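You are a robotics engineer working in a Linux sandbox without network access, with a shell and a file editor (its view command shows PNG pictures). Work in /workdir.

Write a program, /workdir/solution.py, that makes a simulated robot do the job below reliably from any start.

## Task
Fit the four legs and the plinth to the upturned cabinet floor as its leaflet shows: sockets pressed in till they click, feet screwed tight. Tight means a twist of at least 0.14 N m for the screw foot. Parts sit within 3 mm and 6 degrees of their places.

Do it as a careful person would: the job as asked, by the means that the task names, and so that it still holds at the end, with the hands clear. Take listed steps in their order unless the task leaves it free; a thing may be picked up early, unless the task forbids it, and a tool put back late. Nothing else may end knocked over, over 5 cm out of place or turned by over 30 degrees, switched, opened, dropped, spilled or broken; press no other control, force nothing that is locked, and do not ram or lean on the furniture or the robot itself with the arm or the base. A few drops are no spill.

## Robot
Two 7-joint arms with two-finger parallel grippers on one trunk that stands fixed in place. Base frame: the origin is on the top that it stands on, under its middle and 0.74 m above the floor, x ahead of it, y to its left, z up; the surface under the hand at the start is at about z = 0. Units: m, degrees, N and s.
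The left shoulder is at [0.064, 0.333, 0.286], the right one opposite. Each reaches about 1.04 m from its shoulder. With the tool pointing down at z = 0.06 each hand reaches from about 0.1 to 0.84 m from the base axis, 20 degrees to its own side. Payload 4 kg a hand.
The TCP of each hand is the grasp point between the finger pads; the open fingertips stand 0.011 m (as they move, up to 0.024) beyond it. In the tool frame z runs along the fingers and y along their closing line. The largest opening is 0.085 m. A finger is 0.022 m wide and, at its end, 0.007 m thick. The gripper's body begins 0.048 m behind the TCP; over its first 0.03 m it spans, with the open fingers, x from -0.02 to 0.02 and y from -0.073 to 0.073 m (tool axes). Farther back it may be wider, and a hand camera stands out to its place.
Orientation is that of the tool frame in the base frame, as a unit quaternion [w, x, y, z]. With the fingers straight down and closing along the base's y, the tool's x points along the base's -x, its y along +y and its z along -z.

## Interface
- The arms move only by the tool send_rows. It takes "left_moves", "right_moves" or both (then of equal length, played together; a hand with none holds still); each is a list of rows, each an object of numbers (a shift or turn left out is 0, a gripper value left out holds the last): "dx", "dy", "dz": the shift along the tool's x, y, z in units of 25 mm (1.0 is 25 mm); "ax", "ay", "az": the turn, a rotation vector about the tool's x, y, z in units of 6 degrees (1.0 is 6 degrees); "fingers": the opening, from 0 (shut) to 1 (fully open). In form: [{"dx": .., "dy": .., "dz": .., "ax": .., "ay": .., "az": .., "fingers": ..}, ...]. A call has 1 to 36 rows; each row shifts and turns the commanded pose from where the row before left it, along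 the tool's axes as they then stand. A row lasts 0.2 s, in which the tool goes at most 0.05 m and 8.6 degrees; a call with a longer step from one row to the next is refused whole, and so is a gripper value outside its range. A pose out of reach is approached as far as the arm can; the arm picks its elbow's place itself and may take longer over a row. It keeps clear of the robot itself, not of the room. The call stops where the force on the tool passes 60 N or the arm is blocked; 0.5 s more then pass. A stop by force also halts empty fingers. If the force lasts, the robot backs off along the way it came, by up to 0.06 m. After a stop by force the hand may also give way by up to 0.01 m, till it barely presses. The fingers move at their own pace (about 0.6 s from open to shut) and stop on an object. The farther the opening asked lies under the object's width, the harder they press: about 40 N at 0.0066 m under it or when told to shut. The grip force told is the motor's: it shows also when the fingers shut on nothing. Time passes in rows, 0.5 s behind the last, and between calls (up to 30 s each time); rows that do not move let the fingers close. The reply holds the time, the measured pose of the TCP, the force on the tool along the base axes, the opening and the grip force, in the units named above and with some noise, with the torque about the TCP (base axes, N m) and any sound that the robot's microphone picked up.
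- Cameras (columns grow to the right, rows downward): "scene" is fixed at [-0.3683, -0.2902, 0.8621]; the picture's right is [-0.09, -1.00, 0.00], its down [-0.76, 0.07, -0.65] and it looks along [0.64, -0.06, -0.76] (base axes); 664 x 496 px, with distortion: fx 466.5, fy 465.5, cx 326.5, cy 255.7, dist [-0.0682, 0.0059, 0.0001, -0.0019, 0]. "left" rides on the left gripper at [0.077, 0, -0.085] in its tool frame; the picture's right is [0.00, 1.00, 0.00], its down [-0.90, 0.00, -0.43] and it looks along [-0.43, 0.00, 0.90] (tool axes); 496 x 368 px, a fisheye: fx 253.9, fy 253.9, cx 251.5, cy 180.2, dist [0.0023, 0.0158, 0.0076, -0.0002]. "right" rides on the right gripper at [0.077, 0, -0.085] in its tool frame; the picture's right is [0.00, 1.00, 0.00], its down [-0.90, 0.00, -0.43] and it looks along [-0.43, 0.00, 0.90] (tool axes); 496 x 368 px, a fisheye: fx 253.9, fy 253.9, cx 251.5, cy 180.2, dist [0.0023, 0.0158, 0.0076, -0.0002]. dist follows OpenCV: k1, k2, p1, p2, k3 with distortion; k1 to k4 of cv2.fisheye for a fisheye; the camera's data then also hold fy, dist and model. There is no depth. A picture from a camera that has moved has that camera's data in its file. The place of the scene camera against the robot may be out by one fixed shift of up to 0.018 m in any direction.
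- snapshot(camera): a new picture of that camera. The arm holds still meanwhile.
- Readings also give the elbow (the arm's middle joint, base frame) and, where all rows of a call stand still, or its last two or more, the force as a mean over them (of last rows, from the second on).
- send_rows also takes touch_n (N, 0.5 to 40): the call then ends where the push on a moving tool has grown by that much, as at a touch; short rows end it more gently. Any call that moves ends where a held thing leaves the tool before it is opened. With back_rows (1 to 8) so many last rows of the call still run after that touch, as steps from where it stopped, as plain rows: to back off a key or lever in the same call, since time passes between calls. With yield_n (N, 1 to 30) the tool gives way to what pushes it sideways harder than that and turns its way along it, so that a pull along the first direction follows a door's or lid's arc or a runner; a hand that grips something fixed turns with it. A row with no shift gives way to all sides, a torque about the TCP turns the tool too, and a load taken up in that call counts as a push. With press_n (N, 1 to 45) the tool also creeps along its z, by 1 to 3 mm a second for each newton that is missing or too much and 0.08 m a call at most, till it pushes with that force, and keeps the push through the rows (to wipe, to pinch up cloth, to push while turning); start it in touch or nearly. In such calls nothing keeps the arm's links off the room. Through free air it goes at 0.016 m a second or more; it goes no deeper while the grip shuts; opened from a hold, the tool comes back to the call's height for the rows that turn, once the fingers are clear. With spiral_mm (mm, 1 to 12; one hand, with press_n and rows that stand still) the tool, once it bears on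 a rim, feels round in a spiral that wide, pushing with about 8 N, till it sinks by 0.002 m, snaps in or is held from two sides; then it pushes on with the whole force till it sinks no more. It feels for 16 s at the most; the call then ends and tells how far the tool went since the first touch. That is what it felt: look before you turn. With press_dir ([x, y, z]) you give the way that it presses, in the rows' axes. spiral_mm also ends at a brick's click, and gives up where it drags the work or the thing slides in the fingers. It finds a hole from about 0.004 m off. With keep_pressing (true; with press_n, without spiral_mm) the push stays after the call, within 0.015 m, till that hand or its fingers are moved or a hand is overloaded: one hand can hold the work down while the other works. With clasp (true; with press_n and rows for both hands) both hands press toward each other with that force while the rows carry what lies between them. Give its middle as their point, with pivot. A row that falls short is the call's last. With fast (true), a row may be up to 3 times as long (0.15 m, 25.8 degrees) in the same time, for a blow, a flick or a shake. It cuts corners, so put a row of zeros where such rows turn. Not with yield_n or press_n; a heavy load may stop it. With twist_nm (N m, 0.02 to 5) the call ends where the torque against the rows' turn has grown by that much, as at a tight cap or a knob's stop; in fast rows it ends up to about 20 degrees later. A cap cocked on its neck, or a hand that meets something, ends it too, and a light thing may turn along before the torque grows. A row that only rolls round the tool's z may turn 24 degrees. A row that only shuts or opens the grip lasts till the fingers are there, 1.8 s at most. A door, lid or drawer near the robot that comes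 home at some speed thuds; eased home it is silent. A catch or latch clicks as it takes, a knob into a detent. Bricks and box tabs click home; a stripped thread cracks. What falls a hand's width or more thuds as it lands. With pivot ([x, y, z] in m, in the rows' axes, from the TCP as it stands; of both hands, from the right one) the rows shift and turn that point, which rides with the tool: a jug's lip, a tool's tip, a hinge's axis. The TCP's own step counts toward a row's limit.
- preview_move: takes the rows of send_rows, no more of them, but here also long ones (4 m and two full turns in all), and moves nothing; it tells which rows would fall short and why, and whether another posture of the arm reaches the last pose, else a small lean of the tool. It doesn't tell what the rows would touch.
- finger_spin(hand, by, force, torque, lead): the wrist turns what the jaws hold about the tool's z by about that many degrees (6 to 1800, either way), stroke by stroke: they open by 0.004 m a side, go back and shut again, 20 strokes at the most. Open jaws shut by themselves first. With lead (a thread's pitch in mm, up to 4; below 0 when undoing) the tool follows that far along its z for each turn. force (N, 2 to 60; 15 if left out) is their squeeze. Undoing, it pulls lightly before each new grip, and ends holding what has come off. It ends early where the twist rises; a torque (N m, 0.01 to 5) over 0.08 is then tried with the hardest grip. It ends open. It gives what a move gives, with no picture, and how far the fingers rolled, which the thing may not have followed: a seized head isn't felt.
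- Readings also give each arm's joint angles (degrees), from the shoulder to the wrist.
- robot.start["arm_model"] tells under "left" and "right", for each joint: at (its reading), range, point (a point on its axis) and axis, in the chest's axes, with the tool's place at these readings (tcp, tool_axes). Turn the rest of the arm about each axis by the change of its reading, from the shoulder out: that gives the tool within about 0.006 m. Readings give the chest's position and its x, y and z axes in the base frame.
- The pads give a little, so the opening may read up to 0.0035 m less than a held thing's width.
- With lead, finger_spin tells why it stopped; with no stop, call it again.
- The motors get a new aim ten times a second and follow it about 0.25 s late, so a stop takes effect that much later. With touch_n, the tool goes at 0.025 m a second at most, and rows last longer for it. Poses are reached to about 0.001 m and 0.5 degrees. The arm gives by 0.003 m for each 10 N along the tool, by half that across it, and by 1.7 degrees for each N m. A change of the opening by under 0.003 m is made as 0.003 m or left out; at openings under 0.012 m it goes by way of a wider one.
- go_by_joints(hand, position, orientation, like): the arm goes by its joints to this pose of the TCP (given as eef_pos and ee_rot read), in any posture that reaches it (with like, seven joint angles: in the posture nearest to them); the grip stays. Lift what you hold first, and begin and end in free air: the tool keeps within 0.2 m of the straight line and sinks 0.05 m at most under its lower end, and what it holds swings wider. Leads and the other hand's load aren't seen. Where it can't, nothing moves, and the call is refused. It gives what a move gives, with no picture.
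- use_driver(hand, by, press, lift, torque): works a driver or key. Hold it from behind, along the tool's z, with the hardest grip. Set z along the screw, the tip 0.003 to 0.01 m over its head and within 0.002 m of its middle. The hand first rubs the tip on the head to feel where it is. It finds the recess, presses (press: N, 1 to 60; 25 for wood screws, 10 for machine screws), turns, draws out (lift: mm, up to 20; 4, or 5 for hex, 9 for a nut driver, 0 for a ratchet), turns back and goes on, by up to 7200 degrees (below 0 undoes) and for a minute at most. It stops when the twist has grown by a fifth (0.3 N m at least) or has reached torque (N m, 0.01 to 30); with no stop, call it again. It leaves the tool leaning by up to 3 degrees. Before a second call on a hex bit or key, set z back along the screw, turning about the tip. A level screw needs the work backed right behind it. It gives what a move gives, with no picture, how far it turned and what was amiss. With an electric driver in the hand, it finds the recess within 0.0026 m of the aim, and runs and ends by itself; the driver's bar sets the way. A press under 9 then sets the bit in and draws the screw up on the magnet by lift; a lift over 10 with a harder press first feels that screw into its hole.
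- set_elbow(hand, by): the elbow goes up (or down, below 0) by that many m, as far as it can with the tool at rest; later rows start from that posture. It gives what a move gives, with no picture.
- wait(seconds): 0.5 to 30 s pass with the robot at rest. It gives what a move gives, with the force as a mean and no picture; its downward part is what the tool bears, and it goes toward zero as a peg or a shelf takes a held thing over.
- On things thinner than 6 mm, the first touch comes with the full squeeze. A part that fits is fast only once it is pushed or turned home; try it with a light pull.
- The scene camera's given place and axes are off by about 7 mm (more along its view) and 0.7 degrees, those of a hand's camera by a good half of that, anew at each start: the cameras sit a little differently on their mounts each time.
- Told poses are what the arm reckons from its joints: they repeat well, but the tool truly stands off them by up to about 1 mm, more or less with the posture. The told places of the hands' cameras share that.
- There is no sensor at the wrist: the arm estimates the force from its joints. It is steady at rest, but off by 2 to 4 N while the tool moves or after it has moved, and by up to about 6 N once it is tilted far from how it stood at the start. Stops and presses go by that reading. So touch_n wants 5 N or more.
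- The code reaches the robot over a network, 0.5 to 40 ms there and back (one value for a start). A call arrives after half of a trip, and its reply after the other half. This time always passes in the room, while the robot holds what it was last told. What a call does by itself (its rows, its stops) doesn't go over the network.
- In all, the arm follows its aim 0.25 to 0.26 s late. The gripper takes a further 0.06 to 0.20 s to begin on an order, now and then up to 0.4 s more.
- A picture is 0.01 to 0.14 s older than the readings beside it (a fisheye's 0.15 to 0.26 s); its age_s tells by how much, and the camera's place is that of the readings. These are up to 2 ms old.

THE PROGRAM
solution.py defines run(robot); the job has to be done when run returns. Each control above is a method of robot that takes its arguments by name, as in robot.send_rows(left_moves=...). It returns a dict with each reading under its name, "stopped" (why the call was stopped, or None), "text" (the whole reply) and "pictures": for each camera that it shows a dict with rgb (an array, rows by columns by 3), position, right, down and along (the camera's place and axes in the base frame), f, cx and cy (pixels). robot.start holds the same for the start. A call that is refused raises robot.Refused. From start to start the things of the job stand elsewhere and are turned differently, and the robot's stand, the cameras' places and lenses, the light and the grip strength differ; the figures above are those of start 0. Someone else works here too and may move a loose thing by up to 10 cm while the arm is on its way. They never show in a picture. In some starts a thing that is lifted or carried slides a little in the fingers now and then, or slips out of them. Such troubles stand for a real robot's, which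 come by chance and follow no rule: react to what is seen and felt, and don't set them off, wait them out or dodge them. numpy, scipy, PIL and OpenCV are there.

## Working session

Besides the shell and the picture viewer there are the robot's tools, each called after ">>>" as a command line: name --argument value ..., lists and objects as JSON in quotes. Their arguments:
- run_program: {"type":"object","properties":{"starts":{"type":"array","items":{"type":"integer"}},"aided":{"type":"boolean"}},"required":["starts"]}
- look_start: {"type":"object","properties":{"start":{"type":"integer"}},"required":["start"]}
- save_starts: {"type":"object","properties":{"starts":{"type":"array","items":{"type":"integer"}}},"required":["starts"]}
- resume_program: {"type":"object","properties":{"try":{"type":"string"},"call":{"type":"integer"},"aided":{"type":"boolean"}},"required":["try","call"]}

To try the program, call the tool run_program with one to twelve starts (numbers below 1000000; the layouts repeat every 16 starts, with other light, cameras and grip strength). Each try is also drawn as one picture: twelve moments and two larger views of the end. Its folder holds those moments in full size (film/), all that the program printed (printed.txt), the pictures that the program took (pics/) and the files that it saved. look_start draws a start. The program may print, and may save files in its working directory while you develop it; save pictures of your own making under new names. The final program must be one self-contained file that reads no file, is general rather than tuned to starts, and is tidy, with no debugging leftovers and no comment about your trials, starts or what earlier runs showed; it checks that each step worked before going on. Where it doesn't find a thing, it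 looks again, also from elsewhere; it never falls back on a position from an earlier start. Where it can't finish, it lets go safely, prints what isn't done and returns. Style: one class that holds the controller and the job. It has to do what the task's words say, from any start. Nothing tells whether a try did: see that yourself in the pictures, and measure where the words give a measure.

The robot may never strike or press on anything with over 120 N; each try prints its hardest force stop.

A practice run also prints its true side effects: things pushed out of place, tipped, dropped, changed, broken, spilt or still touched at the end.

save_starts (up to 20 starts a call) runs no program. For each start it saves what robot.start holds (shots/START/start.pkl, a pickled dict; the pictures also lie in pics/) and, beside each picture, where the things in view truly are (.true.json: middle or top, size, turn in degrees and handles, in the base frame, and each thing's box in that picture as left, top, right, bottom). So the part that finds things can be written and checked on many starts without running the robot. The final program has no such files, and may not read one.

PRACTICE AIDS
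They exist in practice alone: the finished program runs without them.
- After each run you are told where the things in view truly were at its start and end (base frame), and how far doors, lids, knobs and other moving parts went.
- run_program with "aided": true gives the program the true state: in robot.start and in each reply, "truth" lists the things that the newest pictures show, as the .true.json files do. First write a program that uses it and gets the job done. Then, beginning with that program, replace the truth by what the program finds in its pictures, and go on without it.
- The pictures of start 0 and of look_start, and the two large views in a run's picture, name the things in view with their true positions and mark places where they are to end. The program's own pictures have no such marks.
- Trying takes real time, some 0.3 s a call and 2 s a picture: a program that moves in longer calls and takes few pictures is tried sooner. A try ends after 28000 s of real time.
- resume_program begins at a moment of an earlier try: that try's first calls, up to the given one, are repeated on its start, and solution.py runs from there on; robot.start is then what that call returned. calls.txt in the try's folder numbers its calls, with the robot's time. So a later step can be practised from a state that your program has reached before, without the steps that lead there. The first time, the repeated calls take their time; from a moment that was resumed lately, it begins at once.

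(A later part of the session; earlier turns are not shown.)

```bash
cd /workdir; cat src/20_robot.py src/25_search.py
```

```text
# ------------------------------------------------------------------------------- the robot

FULLY_OPEN = 0.085
JOINT_SPEED = 20.0
MOST_SETBACKS = 10


class Setback(Exception):
    """A step did not work; it may be tried again."""


class Refusal(Setback):
    """The robot did not accept a call; nothing has moved."""


class NoWay(Setback):
    """The arm has no clear way to where it is wanted."""


class LegFitter:
    """The controller and the job."""

    def __init__(self, robot):
        self.robot = robot
        self.readings = dict(robot.start)
        self.hand = "right"
        self.arms, self.mounts, self.balances = {}, {}, {}
        for hand in ("left", "right"):
            model = robot.start["arm_model"][hand]
            tool = shift(model["tcp"])
            tool[:3, :3] = Rotation.from_matrix(np.transpose(model["tool_axes"])).as_matrix()
            low, high = np.transpose(model["range"])
            self.arms[hand] = SimpleNamespace(
                at=np.array(model["at"]), points=np.array(model["point"]), tool=tool,
                axes=unit(np.array(model["axis"])), chest=robot.start["chest position"],
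                low=low + [6, 6, 6, 12, 8, 5, 8], high=high - [6, 6, 6, 1.5, 8, 5, 8])
            self.mounts[hand] = inverse(self.tool(hand)) @ camera_pose(robot.start["pictures"][hand])
        self.kit = self.panel = self.held = None
        self.things, self.unclear = [], []
        self.parked = {}
        self.random = np.random.default_rng(0)

    # ---- readings and commands

    @property
    def arm(self):
        return self.arms[self.hand]

    def tool(self, hand=None):
        w, x, y, z = self.readings[f"{hand or self.hand}_ee_rot"]
        pose = shift(self.readings[f"{hand or self.hand}_eef_pos"])
        pose[:3, :3] = Rotation.from_quat([x, y, z, w]).as_matrix()
        return pose

    def joints(self, hand=None):
        return np.array(self.readings[f"{hand or self.hand}_joint angles"])

    def opening(self, hand=None):
        return min(self.readings[f"{hand or self.hand}_width"], FULLY_OPEN)

    def command(self, name, **arguments):
        try:
            reply = getattr(self.robot, name)(**arguments)
        except self.robot.Refused as refusal:
            raise Refusal(f"{name} was refused: {refusal}") from refusal
        self.readings.update(reply)
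        if "pop" in reply.get("heard", ""):
            for thing in self.things:
                if thing.kind == "socket" and norm((thing.pose - self.tool())[:2, 3]) < 0.16:
                    thing.home = False
            raise Setback("a socket has popped out")
        return reply

    def send(self, rows, **options):
        reply = self.command("send_rows", **{f"{self.hand}_moves": rows}, **options)
        if self.held and not self.holds():
            raise Setback(f"the {self.held.kind} is not between the fingers")
        return reply

    def set_fingers(self, opening):
        return self.send([{"fingers": float(opening / FULLY_OPEN)}])

    def rows_to(self, goal, step=0.03, turn_step=5.0):
        """Rows that take the tool straight to a pose."""
        change = inverse(self.tool()) @ goal
        twist = Rotation.from_matrix(change[:3, :3]).as_rotvec(degrees=True)
        count = min(int(max(norm(change[:3, 3]) / step, norm(twist) / turn_step)) + 1, 33)
        moves = [np.r_[change[:3, 3] @ turn(twist, i / count)[:3, :3] / 0.025, twist / 6] / count
                 for i in range(count)]
        return [dict(zip(("dx", "dy", "dz", "ax", "ay", "az"), move.tolist())) for move in moves]

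    def move(self, goal, step=0.03, **options):
        """Go straight to a pose through free air."""
        reply = self.send(self.rows_to(goal, step), **options)
        if reply["stopped"]:
            raise Setback(f"a move was stopped: {reply['stopped']}")

    def creep(self, goal):
        """The same among the parts, where a touch ends the move."""
        self.move(goal, 0.005, touch_n=12.0)

    def make_view(self, picture, hand=None):
        view = SimpleNamespace(rgb=picture["rgb"].astype(np.float32), lens=picture, hand=hand,
                               pose=camera_pose(picture))
        view.free = np.ones(view.rgb.shape[:2], np.uint8)
        if hand:
            view.tool = self.tool(hand)
            view.pose = view.tool @ self.mounts[hand]
            _, centres, radii = arm_spheres(self.arms[hand], self.joints(hand)[None],
                                            self.opening(hand))
            ahead = (centres[0] - view.tool[:3, 3]) @ view.tool[:3, 2] > -0.09
            view.free = paint(unhidden(view, centres[0, ahead], radii[ahead]), view, np.eye(4),
                              TRUNK, 0)
        return view

    def picture(self):
        """A picture of the working hand's camera, taken once the arm has come to rest."""
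        self.command("wait", seconds=0.5)
        reply = self.command("snapshot", camera=self.hand)
        view = self.make_view(reply["pictures"][self.hand], self.hand)
        return develop(view, self.balances[self.hand]) if self.hand in self.balances else view

    # ---- planning moves

    def fixtures(self):
        bodies = [(np.eye(4), TRUNK)]
        if self.kit is not None:
            bodies += [(self.kit, (prism,)) for prism in KIT]
            bodies += [(self.kit @ shift(LEAFLET_FOOT) @ turn(X, LEAFLET_LEAN), LEAFLET)]
        return bodies

    def parts(self, without=()):
        return [(thing.pose, SOLIDS[thing.kind]) for thing in self.things
                if not any(thing is other for other in (self.held, *without))]

    def other_hand(self):
        return "left" if self.hand == "right" else "right"

    def other_arm(self):
        """The arm that isn't working, as a body."""
        idle = self.other_hand()
        joints = self.parked.get(idle, self.joints(idle))
        _, centres, radii = arm_spheres(self.arms[idle], joints[None], self.opening(idle))
        return np.eye(4), [Prism(x, y, r, r, z - r, z + r, r, 1.0)
                           for (x, y, z), r in zip(centres[0], radii) if r > 0.01]

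    def obstacles(self, ground=LOOSE_LAYER):
        """What the arm has to avoid; by default the whole layer in which loose parts may lie."""
        return [(np.eye(4), ground), self.other_arm(), *self.fixtures(), *self.parts()]

    def clearance(self, joints, bodies):
        """The least gap between the bodies and the arm with what it holds, for each posture."""
        tools, centres, radii = arm_spheres(self.arm, joints, self.opening())
        gaps = (distance_to(bodies, centres, 0.11) - radii).min(1)
        if self.held:
            load = carry(tools @ self.held.grip.pose, filling(self.held.kind, 0.012))
            gaps = np.minimum(gaps, distance_to(bodies, load, 0.035).min(1))
        return np.minimum(gaps, 0.035)

    def effort(self, joints):
        """Roughly the seconds needed to reach the postures, plus a toll for awkward ones."""
        change = abs(joints - self.joints())
        return (change.max(-1) + 0.1 * change.sum(-1)) / JOINT_SPEED + self.awkwardness(joints)

    @staticmethod
    def awkwardness(joints):
        size = abs(joints)
        return (size[..., 2] / 40 + np.maximum(size[..., 4] - 60, 0) / 15
                + np.maximum(15 - size[..., 5], 0) / 5 + np.maximum(30 - size[..., 3], 0) / 8)

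    def reachable(self, paths, costs, margin=0.012):
        """Yield (index, first posture) for paths of tool poses that the arm can follow.

        The cheapest come first. A path begins in free air and goes on by straight moves.
        """
        wanted = np.flatnonzero(np.isfinite(costs))
        rough, index = arm_postures(self.arm, paths[wanted, 0])
        index = wanted[index]
        order = np.argsort(costs[index] + self.effort(rough))
        high, low = self.obstacles(), self.obstacles(TABLE)
        for batch in np.array_split(order, len(order) // 60 + 1) if len(order) else ():
            first, valid = arm_settle(self.arm, rough[batch], paths[index[batch], 0])
            valid &= self.clearance(first, high) > margin
            joints = first
            for goals in np.swapaxes(paths[index[batch]], 0, 1)[1:]:
                if valid.any():
                    joints, reached = arm_settle(self.arm, joints, goals, steps=5)
                    _, centres, radii = arm_spheres(self.arm, joints, self.opening())
                    gaps = distance_to(low, centres[:, radii > 0.02]) - radii[radii > 0.02]
                    valid &= reached & (gaps.min(1) > 0.002)
            yield from zip(index[batch][valid], first[valid])

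    def hop_is_clear(self, start, end, bodies):
        """Whether a straight move of the joints keeps clear and near the tool's straight way."""
        path = np.linspace(start, end, int(abs(end - start).max() / 1.5) + 4)
        places = arm_chain(self.arm, path)[0][:, :3, 3]
        if (norm(places - np.linspace(places[0], places[-1], len(path))).max() > 0.17
                or places[:, 2].min() < places[[0, -1], 2].min() - 0.04):
            return False
        gaps = self.clearance(path, bodies)
        from_start, from_end = abs(path - start).max(1), abs(path - end).max(1)
        wanted = np.minimum(gaps[0] + 0.0004 * from_start, gaps[-1] + 0.0004 * from_end) - 0.002
        return (gaps >= np.minimum(wanted, 0.018)).all()

    def raised(self, joints, rise):
        """A posture like the given one, with the tool higher and drawn in if need be."""
        tool = arm_chain(self.arm, joints[None])[0][0]
        inward = unit((self.arm.points[0] - tool[:3, 3]) * [1, 1, 0])
        goals = shift(rise * (Z + np.outer([0, 0.5, 1, -0.5], inward))) @ tool
        postures, valid = arm_settle(self.arm, np.tile(joints, (4, 1)), goals, steps=8)
        return postures[valid][0] if valid.any() else joints

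    def route(self, goal):
        """Postures that lead clear of everything to the goal, or None.

        A tree of hops grows from either end, first upward and then at random, till they meet.
        """
        start, bodies = self.joints(), self.obstacles()
        if self.hop_is_clear(start, goal, bodies):
            return [goal]
        margin = np.clip(self.clearance(np.array([start, goal]), bodies).min(), 0.008, 0.018)
        trees = [[start]], [[goal]]
        for attempt in range(500):
            own, other = trees[attempt % 2], trees[1 - attempt % 2]
            way = own[0]
            if attempt < 16:
                share, rise = divmod(attempt // 2, 4)
                stop = self.raised(way[0] + (other[0][0] - way[0]) * (0.5 - 0.5 * share),
                                   0.02 + 0.05 * rise)
            else:
                aim = (start + (goal - start) * self.random.uniform(-0.2, 1.2)
                       + self.random.normal(0, [30, 20, 30, 25, 25, 30, 40]))
                way = min(own, key=lambda way: norm(way[-1] - aim))
                stop = way[-1] + unit(aim - way[-1]) * self.random.uniform(10, 45)
            stop = np.clip(stop, self.arm.low, self.arm.high)
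            if (self.clearance(stop[None], bodies)[0] < margin
                    or not self.hop_is_clear(way[-1], stop, bodies)):
                continue
            own.append(way + [stop])
            for rest in [other[0], *sorted(other[1:], key=lambda way: norm(way[-1] - stop))[:2]]:
                if self.hop_is_clear(stop, rest[-1], bodies):
                    stops = own[-1] + rest[::-1]
                    return self.shortened(stops[::-1] if attempt % 2 else stops, bodies)
        return None

    def shortened(self, stops, bodies):
        """A route without its start and without the stops that can be skipped."""
        if len(stops) == 1:
            return []
        last = next(i for i in range(len(stops) - 1, 0, -1)
                    if i == 1 or self.hop_is_clear(stops[0], stops[i], bodies))
        return [stops[last], *self.shortened(stops[last:], bodies)]

    def follow(self, route):
        for posture in route:
            if abs(posture - self.joints()).max() < 0.8:
                continue
            goal = arm_chain(self.arm, posture[None])[0][0]
            x, y, z, w = Rotation.from_matrix(goal[:3, :3]).as_quat().tolist()
            reply = self.command("go_by_joints", hand=self.hand, position=goal[:3, 3].tolist(),
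                                 orientation=[w, x, y, z], like=posture.tolist())
            if reply["stopped"]:
                raise Setback(f"a move was stopped: {reply['stopped']}")

    def go_to_one(self, options, tries=8):
        """Go to the first (label, posture) that can be reached and return its label."""
        barred = []
        for label, posture in itertools.islice(options, 400):
            if any(abs(posture - other)[:6].max() < 12 and abs(posture - other)[6] < 70
                   for other in barred):
                continue
            route = self.route(posture)
            if route is not None:
                try:
                    self.follow(route)
                    return label
                except Refusal as refusal:
                    print(f"Taking another way, as {refusal}")
            barred.append(posture)
            if len(barred) == tries:
                break
        raise NoWay("there is no clear way for the arm")

    def park(self):
        """Fold the working arm away to its own side."""
        side = 1 if self.hand == "left" else -1
        places = [self.arm.points[0] * [1, 1, 0] + turn(Z, side * heading)[:3, 0] * 0.3 + Z * 0.32
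                  for heading in (30, 50, 10)]
        goals = combine(shift(places), turn(Z, np.arange(0, 360, 15)), POINTING_DOWN)
        self.go_to_one(self.reachable(goals[:, None], np.repeat([0, 3, 3], 24)))
        self.parked[self.hand] = self.joints()

    def use(self, hand):
        if hand != self.hand:
            self.park()
            self.hand = hand

    def look_at(self, target, distance, unlike=(), like=None, without=()):
        """Take a picture of a point, from other sides than the given views or turned like a pose."""
        leans = np.r_[[np.eye(4)], turn(turn(Z, np.arange(0, 360, 45))[:, :3, 0], [[20], [40]])
                      .reshape(-1, 4, 4)]
        tools = combine(leans, turn(Z, np.arange(0, 360, 20)), POINTING_DOWN)
        aims = carry(self.mounts[self.hand], distance * unit(np.array(
            [[0, -0.15, 1], [-0.35, -0.2, 1], [0.35, -0.2, 1], [0, -0.4, 1]])))
        goals = shift(target) @ combine(tools, shift(-aims))
        lines = (goals @ self.mounts[self.hand])[:, :3, 3] - target
        costs = np.tile([0, 0.7, 0.7, 0.7], len(tools)) + angle(goals[:, :3, 2], -Z) / 25
        costs += np.maximum(angle(lines, Z) - 35, 0) / 3
        for view in unlike:
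            costs += np.maximum(42 - angle(lines, view.pose[:3, 3] - target), 0) / 2.5
        if like is not None:
            costs += turn_between(goals, like) / 2
        sight = target + lines[:, None] * np.linspace(0.2, 0.9, 10)[:, None]
        hiders = [self.other_arm(), *self.fixtures(), *self.parts(without)]
        costs += np.maximum(0.025 - distance_to(hiders, sight).min(1), 0) * 250
        self.go_to_one(self.reachable(goals[:, None], costs, margin=0.02))
        return self.picture()

    # ---- finding the work

    def locate_kit(self):
        views = [self.make_view(picture, name if name in self.arms else None)
                 for name, picture in self.robot.start["pictures"].items()]
        for self.hand in self.arms:
            self.move(shift(Z * max(0.33 - self.tool()[2, 3], 0)) @ self.tool())
        for _ in range(4):
            self.kit, match = find_kit(views)
            if match > 0.5:
                return
            self.move(shift(0.04 * Z) @ self.tool() @ turn(Z, 40))
            views.append(self.picture())
        raise Setback("the kit is not in sight")

    def calibrate_camera(self):
        """Find the panel by its holes, and from them where the camera sits on the hand."""
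        middle, views = self.kit[:3, 3] + PANEL_TOP * Z, []
        outward = middle - self.arm.points[0]
        facing = turn(Z, np.degrees(np.arctan2(outward[1], outward[0])))
        for heading, lean, distance in ((45, 0, 0.3), (90, 20, 0.27), (135, 0, 0.24),
                                        (180, -20, 0.27), (225, 0, 0.24), (270, 20, 0.27),
                                        (315, 0, 0.3), (225, -20, 0.33), (135, 20, 0.33)):
            like = facing @ turn(Z, heading) @ POINTING_DOWN @ turn(Y, lean)
            views.append(self.look_at(middle, distance, like=like))
            if self.panel is None:
                self.panel = find_panel(views[-1], self.kit)
            if self.panel is not None and len(views) >= 6:
                mount, panel, count, miss = calibrate(views, self.mounts[self.hand], self.panel)
                if count >= 28 and miss < 0.7:
                    views = [seen_from(view, mount) for view in views]
                    self.mounts[self.hand], self.panel = mount, right_way_round(views, panel)
                    agrees = self.panel[:3, 0] @ self.kit[:3, 0] > 0
                    self.kit = self.panel @ turn(Z, 0 if agrees else 180)
                    self.balances[self.hand] = colour_balance(views, self.kit)
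                    return [develop(view, self.balances[self.hand]) for view in views]
        raise Setback("the panel's holes are not in sight")


    def look_round(self, point, count=3, distance=0.3, without=()):
        """Pictures of a point from several sides, as many as can be had."""
        views = []
        for _ in range(count):
            try:
                views.append(self.look_at(point, distance, unlike=views, without=without))
            except Setback:
                break
        return views

    def loose(self, *kinds):
        return [thing for thing in self.things if thing.leg is None and thing is not self.held
                and thing.kind in (kinds or SOLIDS)]

    def missing(self):
        """The kinds of which not all parts are accounted for."""
        kinds = [thing.kind for thing in self.things]
        return [kind for kind in SOLIDS if kinds.count(kind) < (1 if kind == "plinth" else 4)]

    def add(self, kind, pose):
        if kind in self.missing():
            self.things.append(SimpleNamespace(kind=kind, pose=pose, leg=None, home=False,
                                               failures=[], moves=0, tries=0))

    def take_stock(self, views, middle, half, tries=4):
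        """Bring the list of loose parts up to date within a box; return places worth a look."""
        middle = carry(inverse(self.kit), middle[None])[0]
        low, high = np.r_[middle[:2] - half, 0.002], np.r_[middle[:2] + half, 0.115]
        high[1] = min(high[1], LEAFLET_FOOT[1] + 0.02)
        for thing in self.loose():
            centre = middle_of(thing.kind, thing.pose)
            near = best_views(views, centre, 4)
            if near and (abs(carry(inverse(self.kit), centre[None])[0] - middle)[:2] < half).all():
                pose, quality = fit_shape(thing.kind, thing.pose, near,
                                          self.fixtures() + self.parts([thing]))
                if quality > GOOD_FIT - 0.05:
                    thing.pose = pose
                else:
                    self.forget(thing)
        if "plinth" in self.missing():
            margin = np.array([0.2, 0.2, 0])
            pose, quality = find_plinth(views, self.kit, low - margin + 0.01 * Z,
                                        high + margin * [1, 0, 0], self.fixtures() + self.parts())
            if quality > GOOD_FIT - 0.1:
                self.add("plinth", pose)
        kinds = [kind for kind in self.missing() if kind != "plinth"]
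        if not kinds:
            return []
        found, suspects = find_parts(views, self.kit, low, high, self.parts(), self.fixtures(),
                                     kinds, tries)
        for kind, pose, _ in sorted(found, key=lambda part: -part[2]):
            self.add(kind, pose)
        return suspects

    def forget(self, thing):
        self.things = [other for other in self.things if other is not thing]

    def search_near(self, point):
        """Look round a place where something has changed."""
        self.open_hand()
        point = point * [1, 1, 0] + 0.03 * Z
        views = self.look_round(point, 4, 0.27)
        for suspect in self.take_stock(views, point, np.array([0.16, 0.16]), 14)[:2]:
            if self.missing():
                self.take_stock(views + self.look_round(suspect, 3, 0.2), suspect,
                                np.array([0.07, 0.07]), 14)

    def survey(self, views=(), wide=False):
        """Look over the mat and the table round it till all parts are found."""
        self.open_hand()
        spots = [(0.18, -0.15), (0.42, -0.1), (-0.15, -0.2), (-0.36, 0.05), (-0.4, -0.17)]
        if wide:
            spots += [(-0.55, 0.1), (0.0, 0.1), (0.35, 0.12), (0.55, 0.0), (0.4, -0.32)]
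            spots = spots + self.random.uniform(-0.06, 0.06, (len(spots), 2))
        views = list(views)
        for spot in carry(self.kit, np.c_[spots, np.full(len(spots), 0.03)]):
            views += self.look_round(spot)
        middle = carry(self.kit, np.array([[0, -0.08, 0]]))[0]
        suspects = self.take_stock(views, middle, np.array([0.66, 0.32]) + 0.1 * wide)
        for suspect in sorted(suspects, key=lambda place: norm(place - middle))[:8]:
            if self.missing():
                self.take_stock(self.look_round(suspect, 4, 0.22), suspect, np.array([0.09, 0.09]),
                                14)
```

```bash
cd /workdir; cat src/30_plan.py src/40_handle.py
```

```text
    # ---- planning grips

    def rate(self, tools, widths, openings):
        """A cost for having the hand grip or let go at each pose; infinite where it can't."""
        goals, costs = tools.reshape(-1, 4, 4), np.full(tools.shape[:-2], np.inf).ravel()
        widths, openings = (np.broadcast_to(sizes, tools.shape[:-2]).ravel()
                            for sizes in (widths, openings))
        index = np.flatnonzero(goals[:, 2, 2] < -0.1)
        rough, owner = arm_postures(self.arm, goals[index])
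        np.minimum.at(costs, index[owner], self.awkwardness(rough))
        bodies = self.obstacles(TABLE)
        for width, opening in set(zip(widths, openings)):
            index = np.flatnonzero(np.isfinite(costs) & (widths == width) & (openings == opening))
            gaps = np.full(len(index), 0.01)
            for fingers, back in ((opening, 0), (width + 0.008, 0), (opening, 0.015),
                                  (opening, 0.03), (opening, 0.045)):
                free = gaps > 0.0015
                gaps[free] = np.minimum(gaps[free], hand_gap(backed(goals[index[free]], back),
                                                             fingers, bodies))
            costs[index] += np.where(gaps > 0.0015, np.maximum(0.007 - gaps, 0) * 2500, np.inf)
        return (costs + angle(goals[:, :3, 2], -Z) / 15).reshape(tools.shape[:-2])

    @staticmethod
    def pick_paths(tools, bottoms):
        """From on high to the grip, and up again with a part that has those lowest points."""
        return np.stack([aloft(backed(tools)), backed(tools), tools, aloft(tools, bottoms)], -3)

    def place_options(self, kind, tools, seat, costs, width):
        """Yield (path, posture): from on high to a view of the seat, over it, down, and away."""
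        tools, costs = tools[np.isfinite(costs)], costs[np.isfinite(costs)]
        swings, distances, lifts, tolls = np.transpose(PLINTH_HOVERS if kind == "plinth" else HOVERS)
        away = -unit(tools[:, :3, 0] * [1, 1, 0]) @ turn(Z, swings)[:, :3, :3]
        offsets = away * distances[:, None, None] + lifts[:, None, None] * Z
        rise = (ENTRY[kind] + 0.015) * Z
        moves = shift(rise + offsets * np.linspace(0.25, 1, 4)[:, None, None, None])
        if kind == "plinth":
            moves = moves @ seat @ tipped(RING_TIP) @ inverse(seat)
        bodies = self.obstacles(TABLE)
        gaps = np.minimum(hand_gap(moves @ tools, width + 0.004, bodies),
                          distance_to(bodies, carry(moves @ seat, filling(kind, 0.008)), 0.01).min(-1))
        costs = np.where(gaps.min(0) > 0.007, costs + tolls[:, None], np.inf)
        beside = moves[-1] @ tools
        paths = np.stack(np.broadcast_arrays(
            aloft(beside, seat[2, 3] + rise[2] + lifts[:, None]), beside, shift(rise) @ tools, tools,
            backed(tools), aloft(backed(tools))), -3).reshape(costs.size, 6, 4, 4)
        for index, posture in self.reachable(paths, costs.ravel()):
            yield paths[index], posture

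    def pick_options(self, things, seat=None, lean=180):
        """Yield ((thing, grip), posture) for grips; with a seat, for those that can go there."""
        if not things:
            return
        kind = things[0].kind
        ways = grips(kind)
        turns = len(ways.poses)
        starts = np.concatenate([thing.pose @ ways.poses for thing in things])
        costs = self.rate(starts, ways.width, ways.opening) + ways.toll
        costs[:, angle(ways.poses[0, :, :3, 2], -Z) > lean + 1] = np.inf
        for number, thing in enumerate(things):
            own = slice(number * turns, (number + 1) * turns)
            for tool in thing.failures:
                costs[own] += 3 + np.maximum(30 - turn_between(starts[own], tool), 0)
        if seat is not None:
            ends = seat @ ways.poses
            end_costs = self.rate(ends, ways.width, ways.opening)
            costs += end_costs.min(0)

        @lru_cache(None)
        def can_be_placed(way):
            return seat is None or any(self.place_options(kind, ends[:, way], seat,
                                                          end_costs[:, way], ways.width[way]))

        bottoms = np.repeat([lowest_point(kind, thing.pose) for thing in things], turns)[:, None]
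        paths = self.pick_paths(starts, bottoms).reshape(costs.size, -1, 4, 4)
        for index, posture in self.reachable(paths, costs.ravel()):
            row, way = divmod(index, costs.shape[1])
            if can_be_placed(way):
                grip = SimpleNamespace(pose=inverse(ways.poses[row % turns, way]),
                                       width=ways.width[way], opening=ways.opening[way],
                                       rough=False)
                yield (things[row // turns], grip), posture

    def rough_options(self, thing):
        """The same for any pinch about a part's middle, which will do to move it elsewhere."""
        tools = combine(shift(middle_of(thing.kind, thing.pose)), turn(Z, np.arange(0, 360, 15)),
                        POINTING_DOWN, turn(Y, np.arange(-60, 61, 15)),
                        shift(np.outer([0.006, 0.014, 0.022], -Z)))
        across = carry(inverse(tools) @ thing.pose, corners(thing.kind))[..., 1]
        tools = tools @ shift(np.outer(across.min(1) + across.max(1), Y / 2))
        costs = self.rate(tools, FULLY_OPEN - 0.008, FULLY_OPEN) + np.tile([0, 4, 12], len(tools) // 3)
        costs[hand_gap(tools, 0.025, [(np.eye(4), TABLE), *self.fixtures()]) < 0.001] = np.inf
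        for tool in thing.failures:
            costs += np.maximum(30 - turn_between(tools, tool), 0)
        paths = self.pick_paths(tools, lowest_point(thing.kind, thing.pose))
        for index, posture in self.reachable(paths, costs + 100 * np.ptp(across, axis=1)):
            yield (thing, SimpleNamespace(pose=inverse(tools[index]) @ thing.pose, width=None,
                                          opening=FULLY_OPEN, rough=True)), posture

    def free_spots(self):
        """Flat, empty places for a part to rest, and a cost for each."""
        grid = np.stack(np.meshgrid(np.arange(-0.42, 0.43, 0.03), np.arange(-0.3, 0.17, 0.03),
                                    [0, MAT_TOP, PANEL_TOP]), -1).reshape(-1, 3)
        spots = carry(self.kit, grid)
        discs = spots[:, None] + np.r_[[0 * X], turn(Z, np.arange(0, 360, 30))[:, :3, 0] * 0.05]
        ground = [(np.eye(4), TABLE), *self.fixtures()]
        flat = ((distance_to(ground, discs - 0.002 * Z).max(1) < 0)
                & (distance_to(ground, discs + 0.004 * Z).min(1) > 0))
        room = distance_to(self.parts() + ground[1:2], spots + 0.03 * Z, 0.12)
        legs = norm(grid[:, None, :2] - LEGS).min(1)
        reach = norm((spots - self.arms["right"].points[0])[:, :2])
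        costs = 80 * abs(reach - 0.42) + 150 * (0.12 - room)
        usable = np.flatnonzero(flat & (room > 0.055) & (legs > 0.095))
        usable = usable[np.argsort(costs[usable])]
        return spots[usable], costs[usable]

    # ---- handling parts

    def holds(self):
        """Whether the fingers stand as far apart as the held part makes them."""
        return -0.006 < self.opening() - self.held.grip.width < 0.006

    def carried(self):
        """The held part's pose."""
        return self.tool() @ self.held.grip.pose

    def open_hand(self):
        if self.opening() < FULLY_OPEN - 0.003:
            self.set_fingers(FULLY_OPEN)

    def rise(self):
        bottom = lowest_point(self.held.kind, self.carried()) if self.held else np.inf
        self.move(aloft(self.tool(), bottom))

    def advance(self, goal, touch=8.0):
        """Go slowly to a pose, or till something is touched; return the way that is left.

        The force reading jumps now and then, so a touch counts once it is felt a second time.
        """
        left = np.inf
        for _ in range(4):
            stopped = self.send(self.rows_to(goal, 0.005), touch_n=touch)["stopped"]
            before, left = left, norm(goal[:3, 3] - self.tool()[:3, 3])
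            if not stopped or left < 0.002 or before - left < 0.002:
                break
        return left

    def let_go(self):
        """Open the fingers a little, and draw them back and up."""
        if self.held:
            self.held.pose, opening = self.carried(), self.held.grip.opening
            self.held = None
            self.set_fingers(opening)
        self.move(backed(self.tool()), 0.015)
        self.rise()

    def confirm(self, thing):
        """Check in a new picture that a part and its surroundings are as known, and refine it."""
        view, others = self.picture(), self.fixtures() + self.parts([thing])
        pose, quality = fit_shape(thing.kind, thing.pose, [view], others, (0.002,) * 3 + (2,) * 3)
        centre = middle_of(thing.kind, thing.pose)
        if quality < GOOD_FIT - 0.1 or norm(middle_of(thing.kind, pose) - centre) > 0.008:
            self.unclear.append(centre)
            raise Setback(f"the {thing.kind} is not where it was")
        thing.pose = pose
        if not thing.failures and something_new(view, centre, self.fixtures()[2:] + self.parts()
                                                + self.fixtures()[:1]):
            self.unclear.append(centre)
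            raise Setback(f"something has come near the {thing.kind}")

    def grasp(self, thing, grip):
        """From on high, take hold of a part."""
        try:
            self.confirm(thing)
            goal = thing.pose @ inverse(grip.pose)
            self.set_fingers(grip.opening)
            self.creep(backed(goal))
            if self.advance(goal, 10.0) > 0.004:
                self.let_go()
                self.unclear.append(thing.pose[:3, 3])
                raise Setback(f"the hand did not get round the {thing.kind}")
            self.set_fingers(0.0)
            self.held, thing.grip = thing, grip
            if grip.rough:
                grip.width = max(self.opening(), 0.012)
            if not self.holds():
                self.let_go()
                self.unclear.append(thing.pose[:3, 3])
                raise Setback(f"the fingers did not shut on the {thing.kind}")
        except Setback:
            thing.failures.append(thing.pose @ inverse(grip.pose))
            raise

    def take_hold(self, plan):
        """Grip a part as the plan offers, with either hand; False if it offers no way to."""
        for hand in ("right", "left"):
            working, self.hand = self.hand, hand
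            options = plan()
            first = next(options, None)
            self.hand = working
            if first:
                self.use(hand)
                self.open_hand()
                with suppress(NoWay):
                    self.grasp(*self.go_to_one(itertools.chain([first], options)))
                    return True
        return False

    def lift(self):
        self.move(shift(0.025 * Z) @ self.tool(), 0.008)
        self.rise()

    def measure_grip(self, view):
        """See how the held part really sits in the fingers; tell how sure that is."""
        grip = self.held.grip
        pose, quality = fit_held(self.held.kind, view.tool, grip.pose, [view])
        if quality > GOOD_FIT - 0.15:
            grip.pose = inverse(view.tool) @ pose
        return quality

    @contextmanager
    def holding_still(self):
        """Let the other hand work while this one keeps the held part where it is."""
        thing, holder, parked = self.held, self.hand, dict(self.parked)
        thing.pose, self.parked[holder] = self.carried(), self.joints()
        self.held, self.hand = None, self.other_hand()
        try:
            yield
        finally:
            try:
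                self.park()
            finally:
                self.held, self.hand, self.parked = thing, holder, parked

    def resting_places(self):
        """Poses in which the held part can be left, upright if possible, and a cost for each."""
        thing, grip = self.held, self.held.grip
        if thing.kind == "plinth":
            return np.stack([self.kit @ shift(PLINTH_REST), thing.pose]), np.array([0, 30])
        across = inverse(grip.pose)[:3, 1]
        level = turn(Z, 90 - np.degrees(np.arctan2(across[1], across[0])))
        stances = np.stack([np.eye(4), *turn(Y, [LYING[thing.kind], -LYING[thing.kind]]) @ level,
                            shift(-self.carried()[:3, 3]) @ self.carried()])
        stances = shift(-middle_of(thing.kind, stances) * [1, 1, 0]
                        - np.outer(lowest_point(thing.kind, stances), Z)) @ stances
        spots, costs = (values[:40] for values in self.free_spots())
        headings = turn(Z, np.arange(0, 360, 20))
        tolls = [np.inf] * 3 + [0] if grip.rough else [0, 25, 25, 45]
        return (combine(shift(spots), headings, stances),
                np.add.outer(costs, np.tile(tolls, len(headings))).ravel())

    def put_down(self):
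        """Rest the held part at a free place."""
        thing, grip = self.held, self.held.grip
        seats, costs = self.resting_places()
        tools = seats @ inverse(grip.pose)
        room = distance_to(self.parts(), carry(seats, filling(thing.kind, 0.02)), 0.02).min(1)
        costs = np.where(room > 0.008, costs + self.rate(tools, grip.width, grip.opening), np.inf)
        paths = self.pick_paths(tools, lowest_point(thing.kind, seats))[:, ::-1]
        goal = tools[self.go_to_one(self.reachable(paths, costs))]
        self.advance(shift(-0.015 * Z) @ goal, 6.0)
        thing.failures, thing.tries, thing.moves = [], 0, thing.moves + 1
        if grip.rough:
            self.unclear.append(middle_of(thing.kind, self.carried()))
        self.let_go()
```

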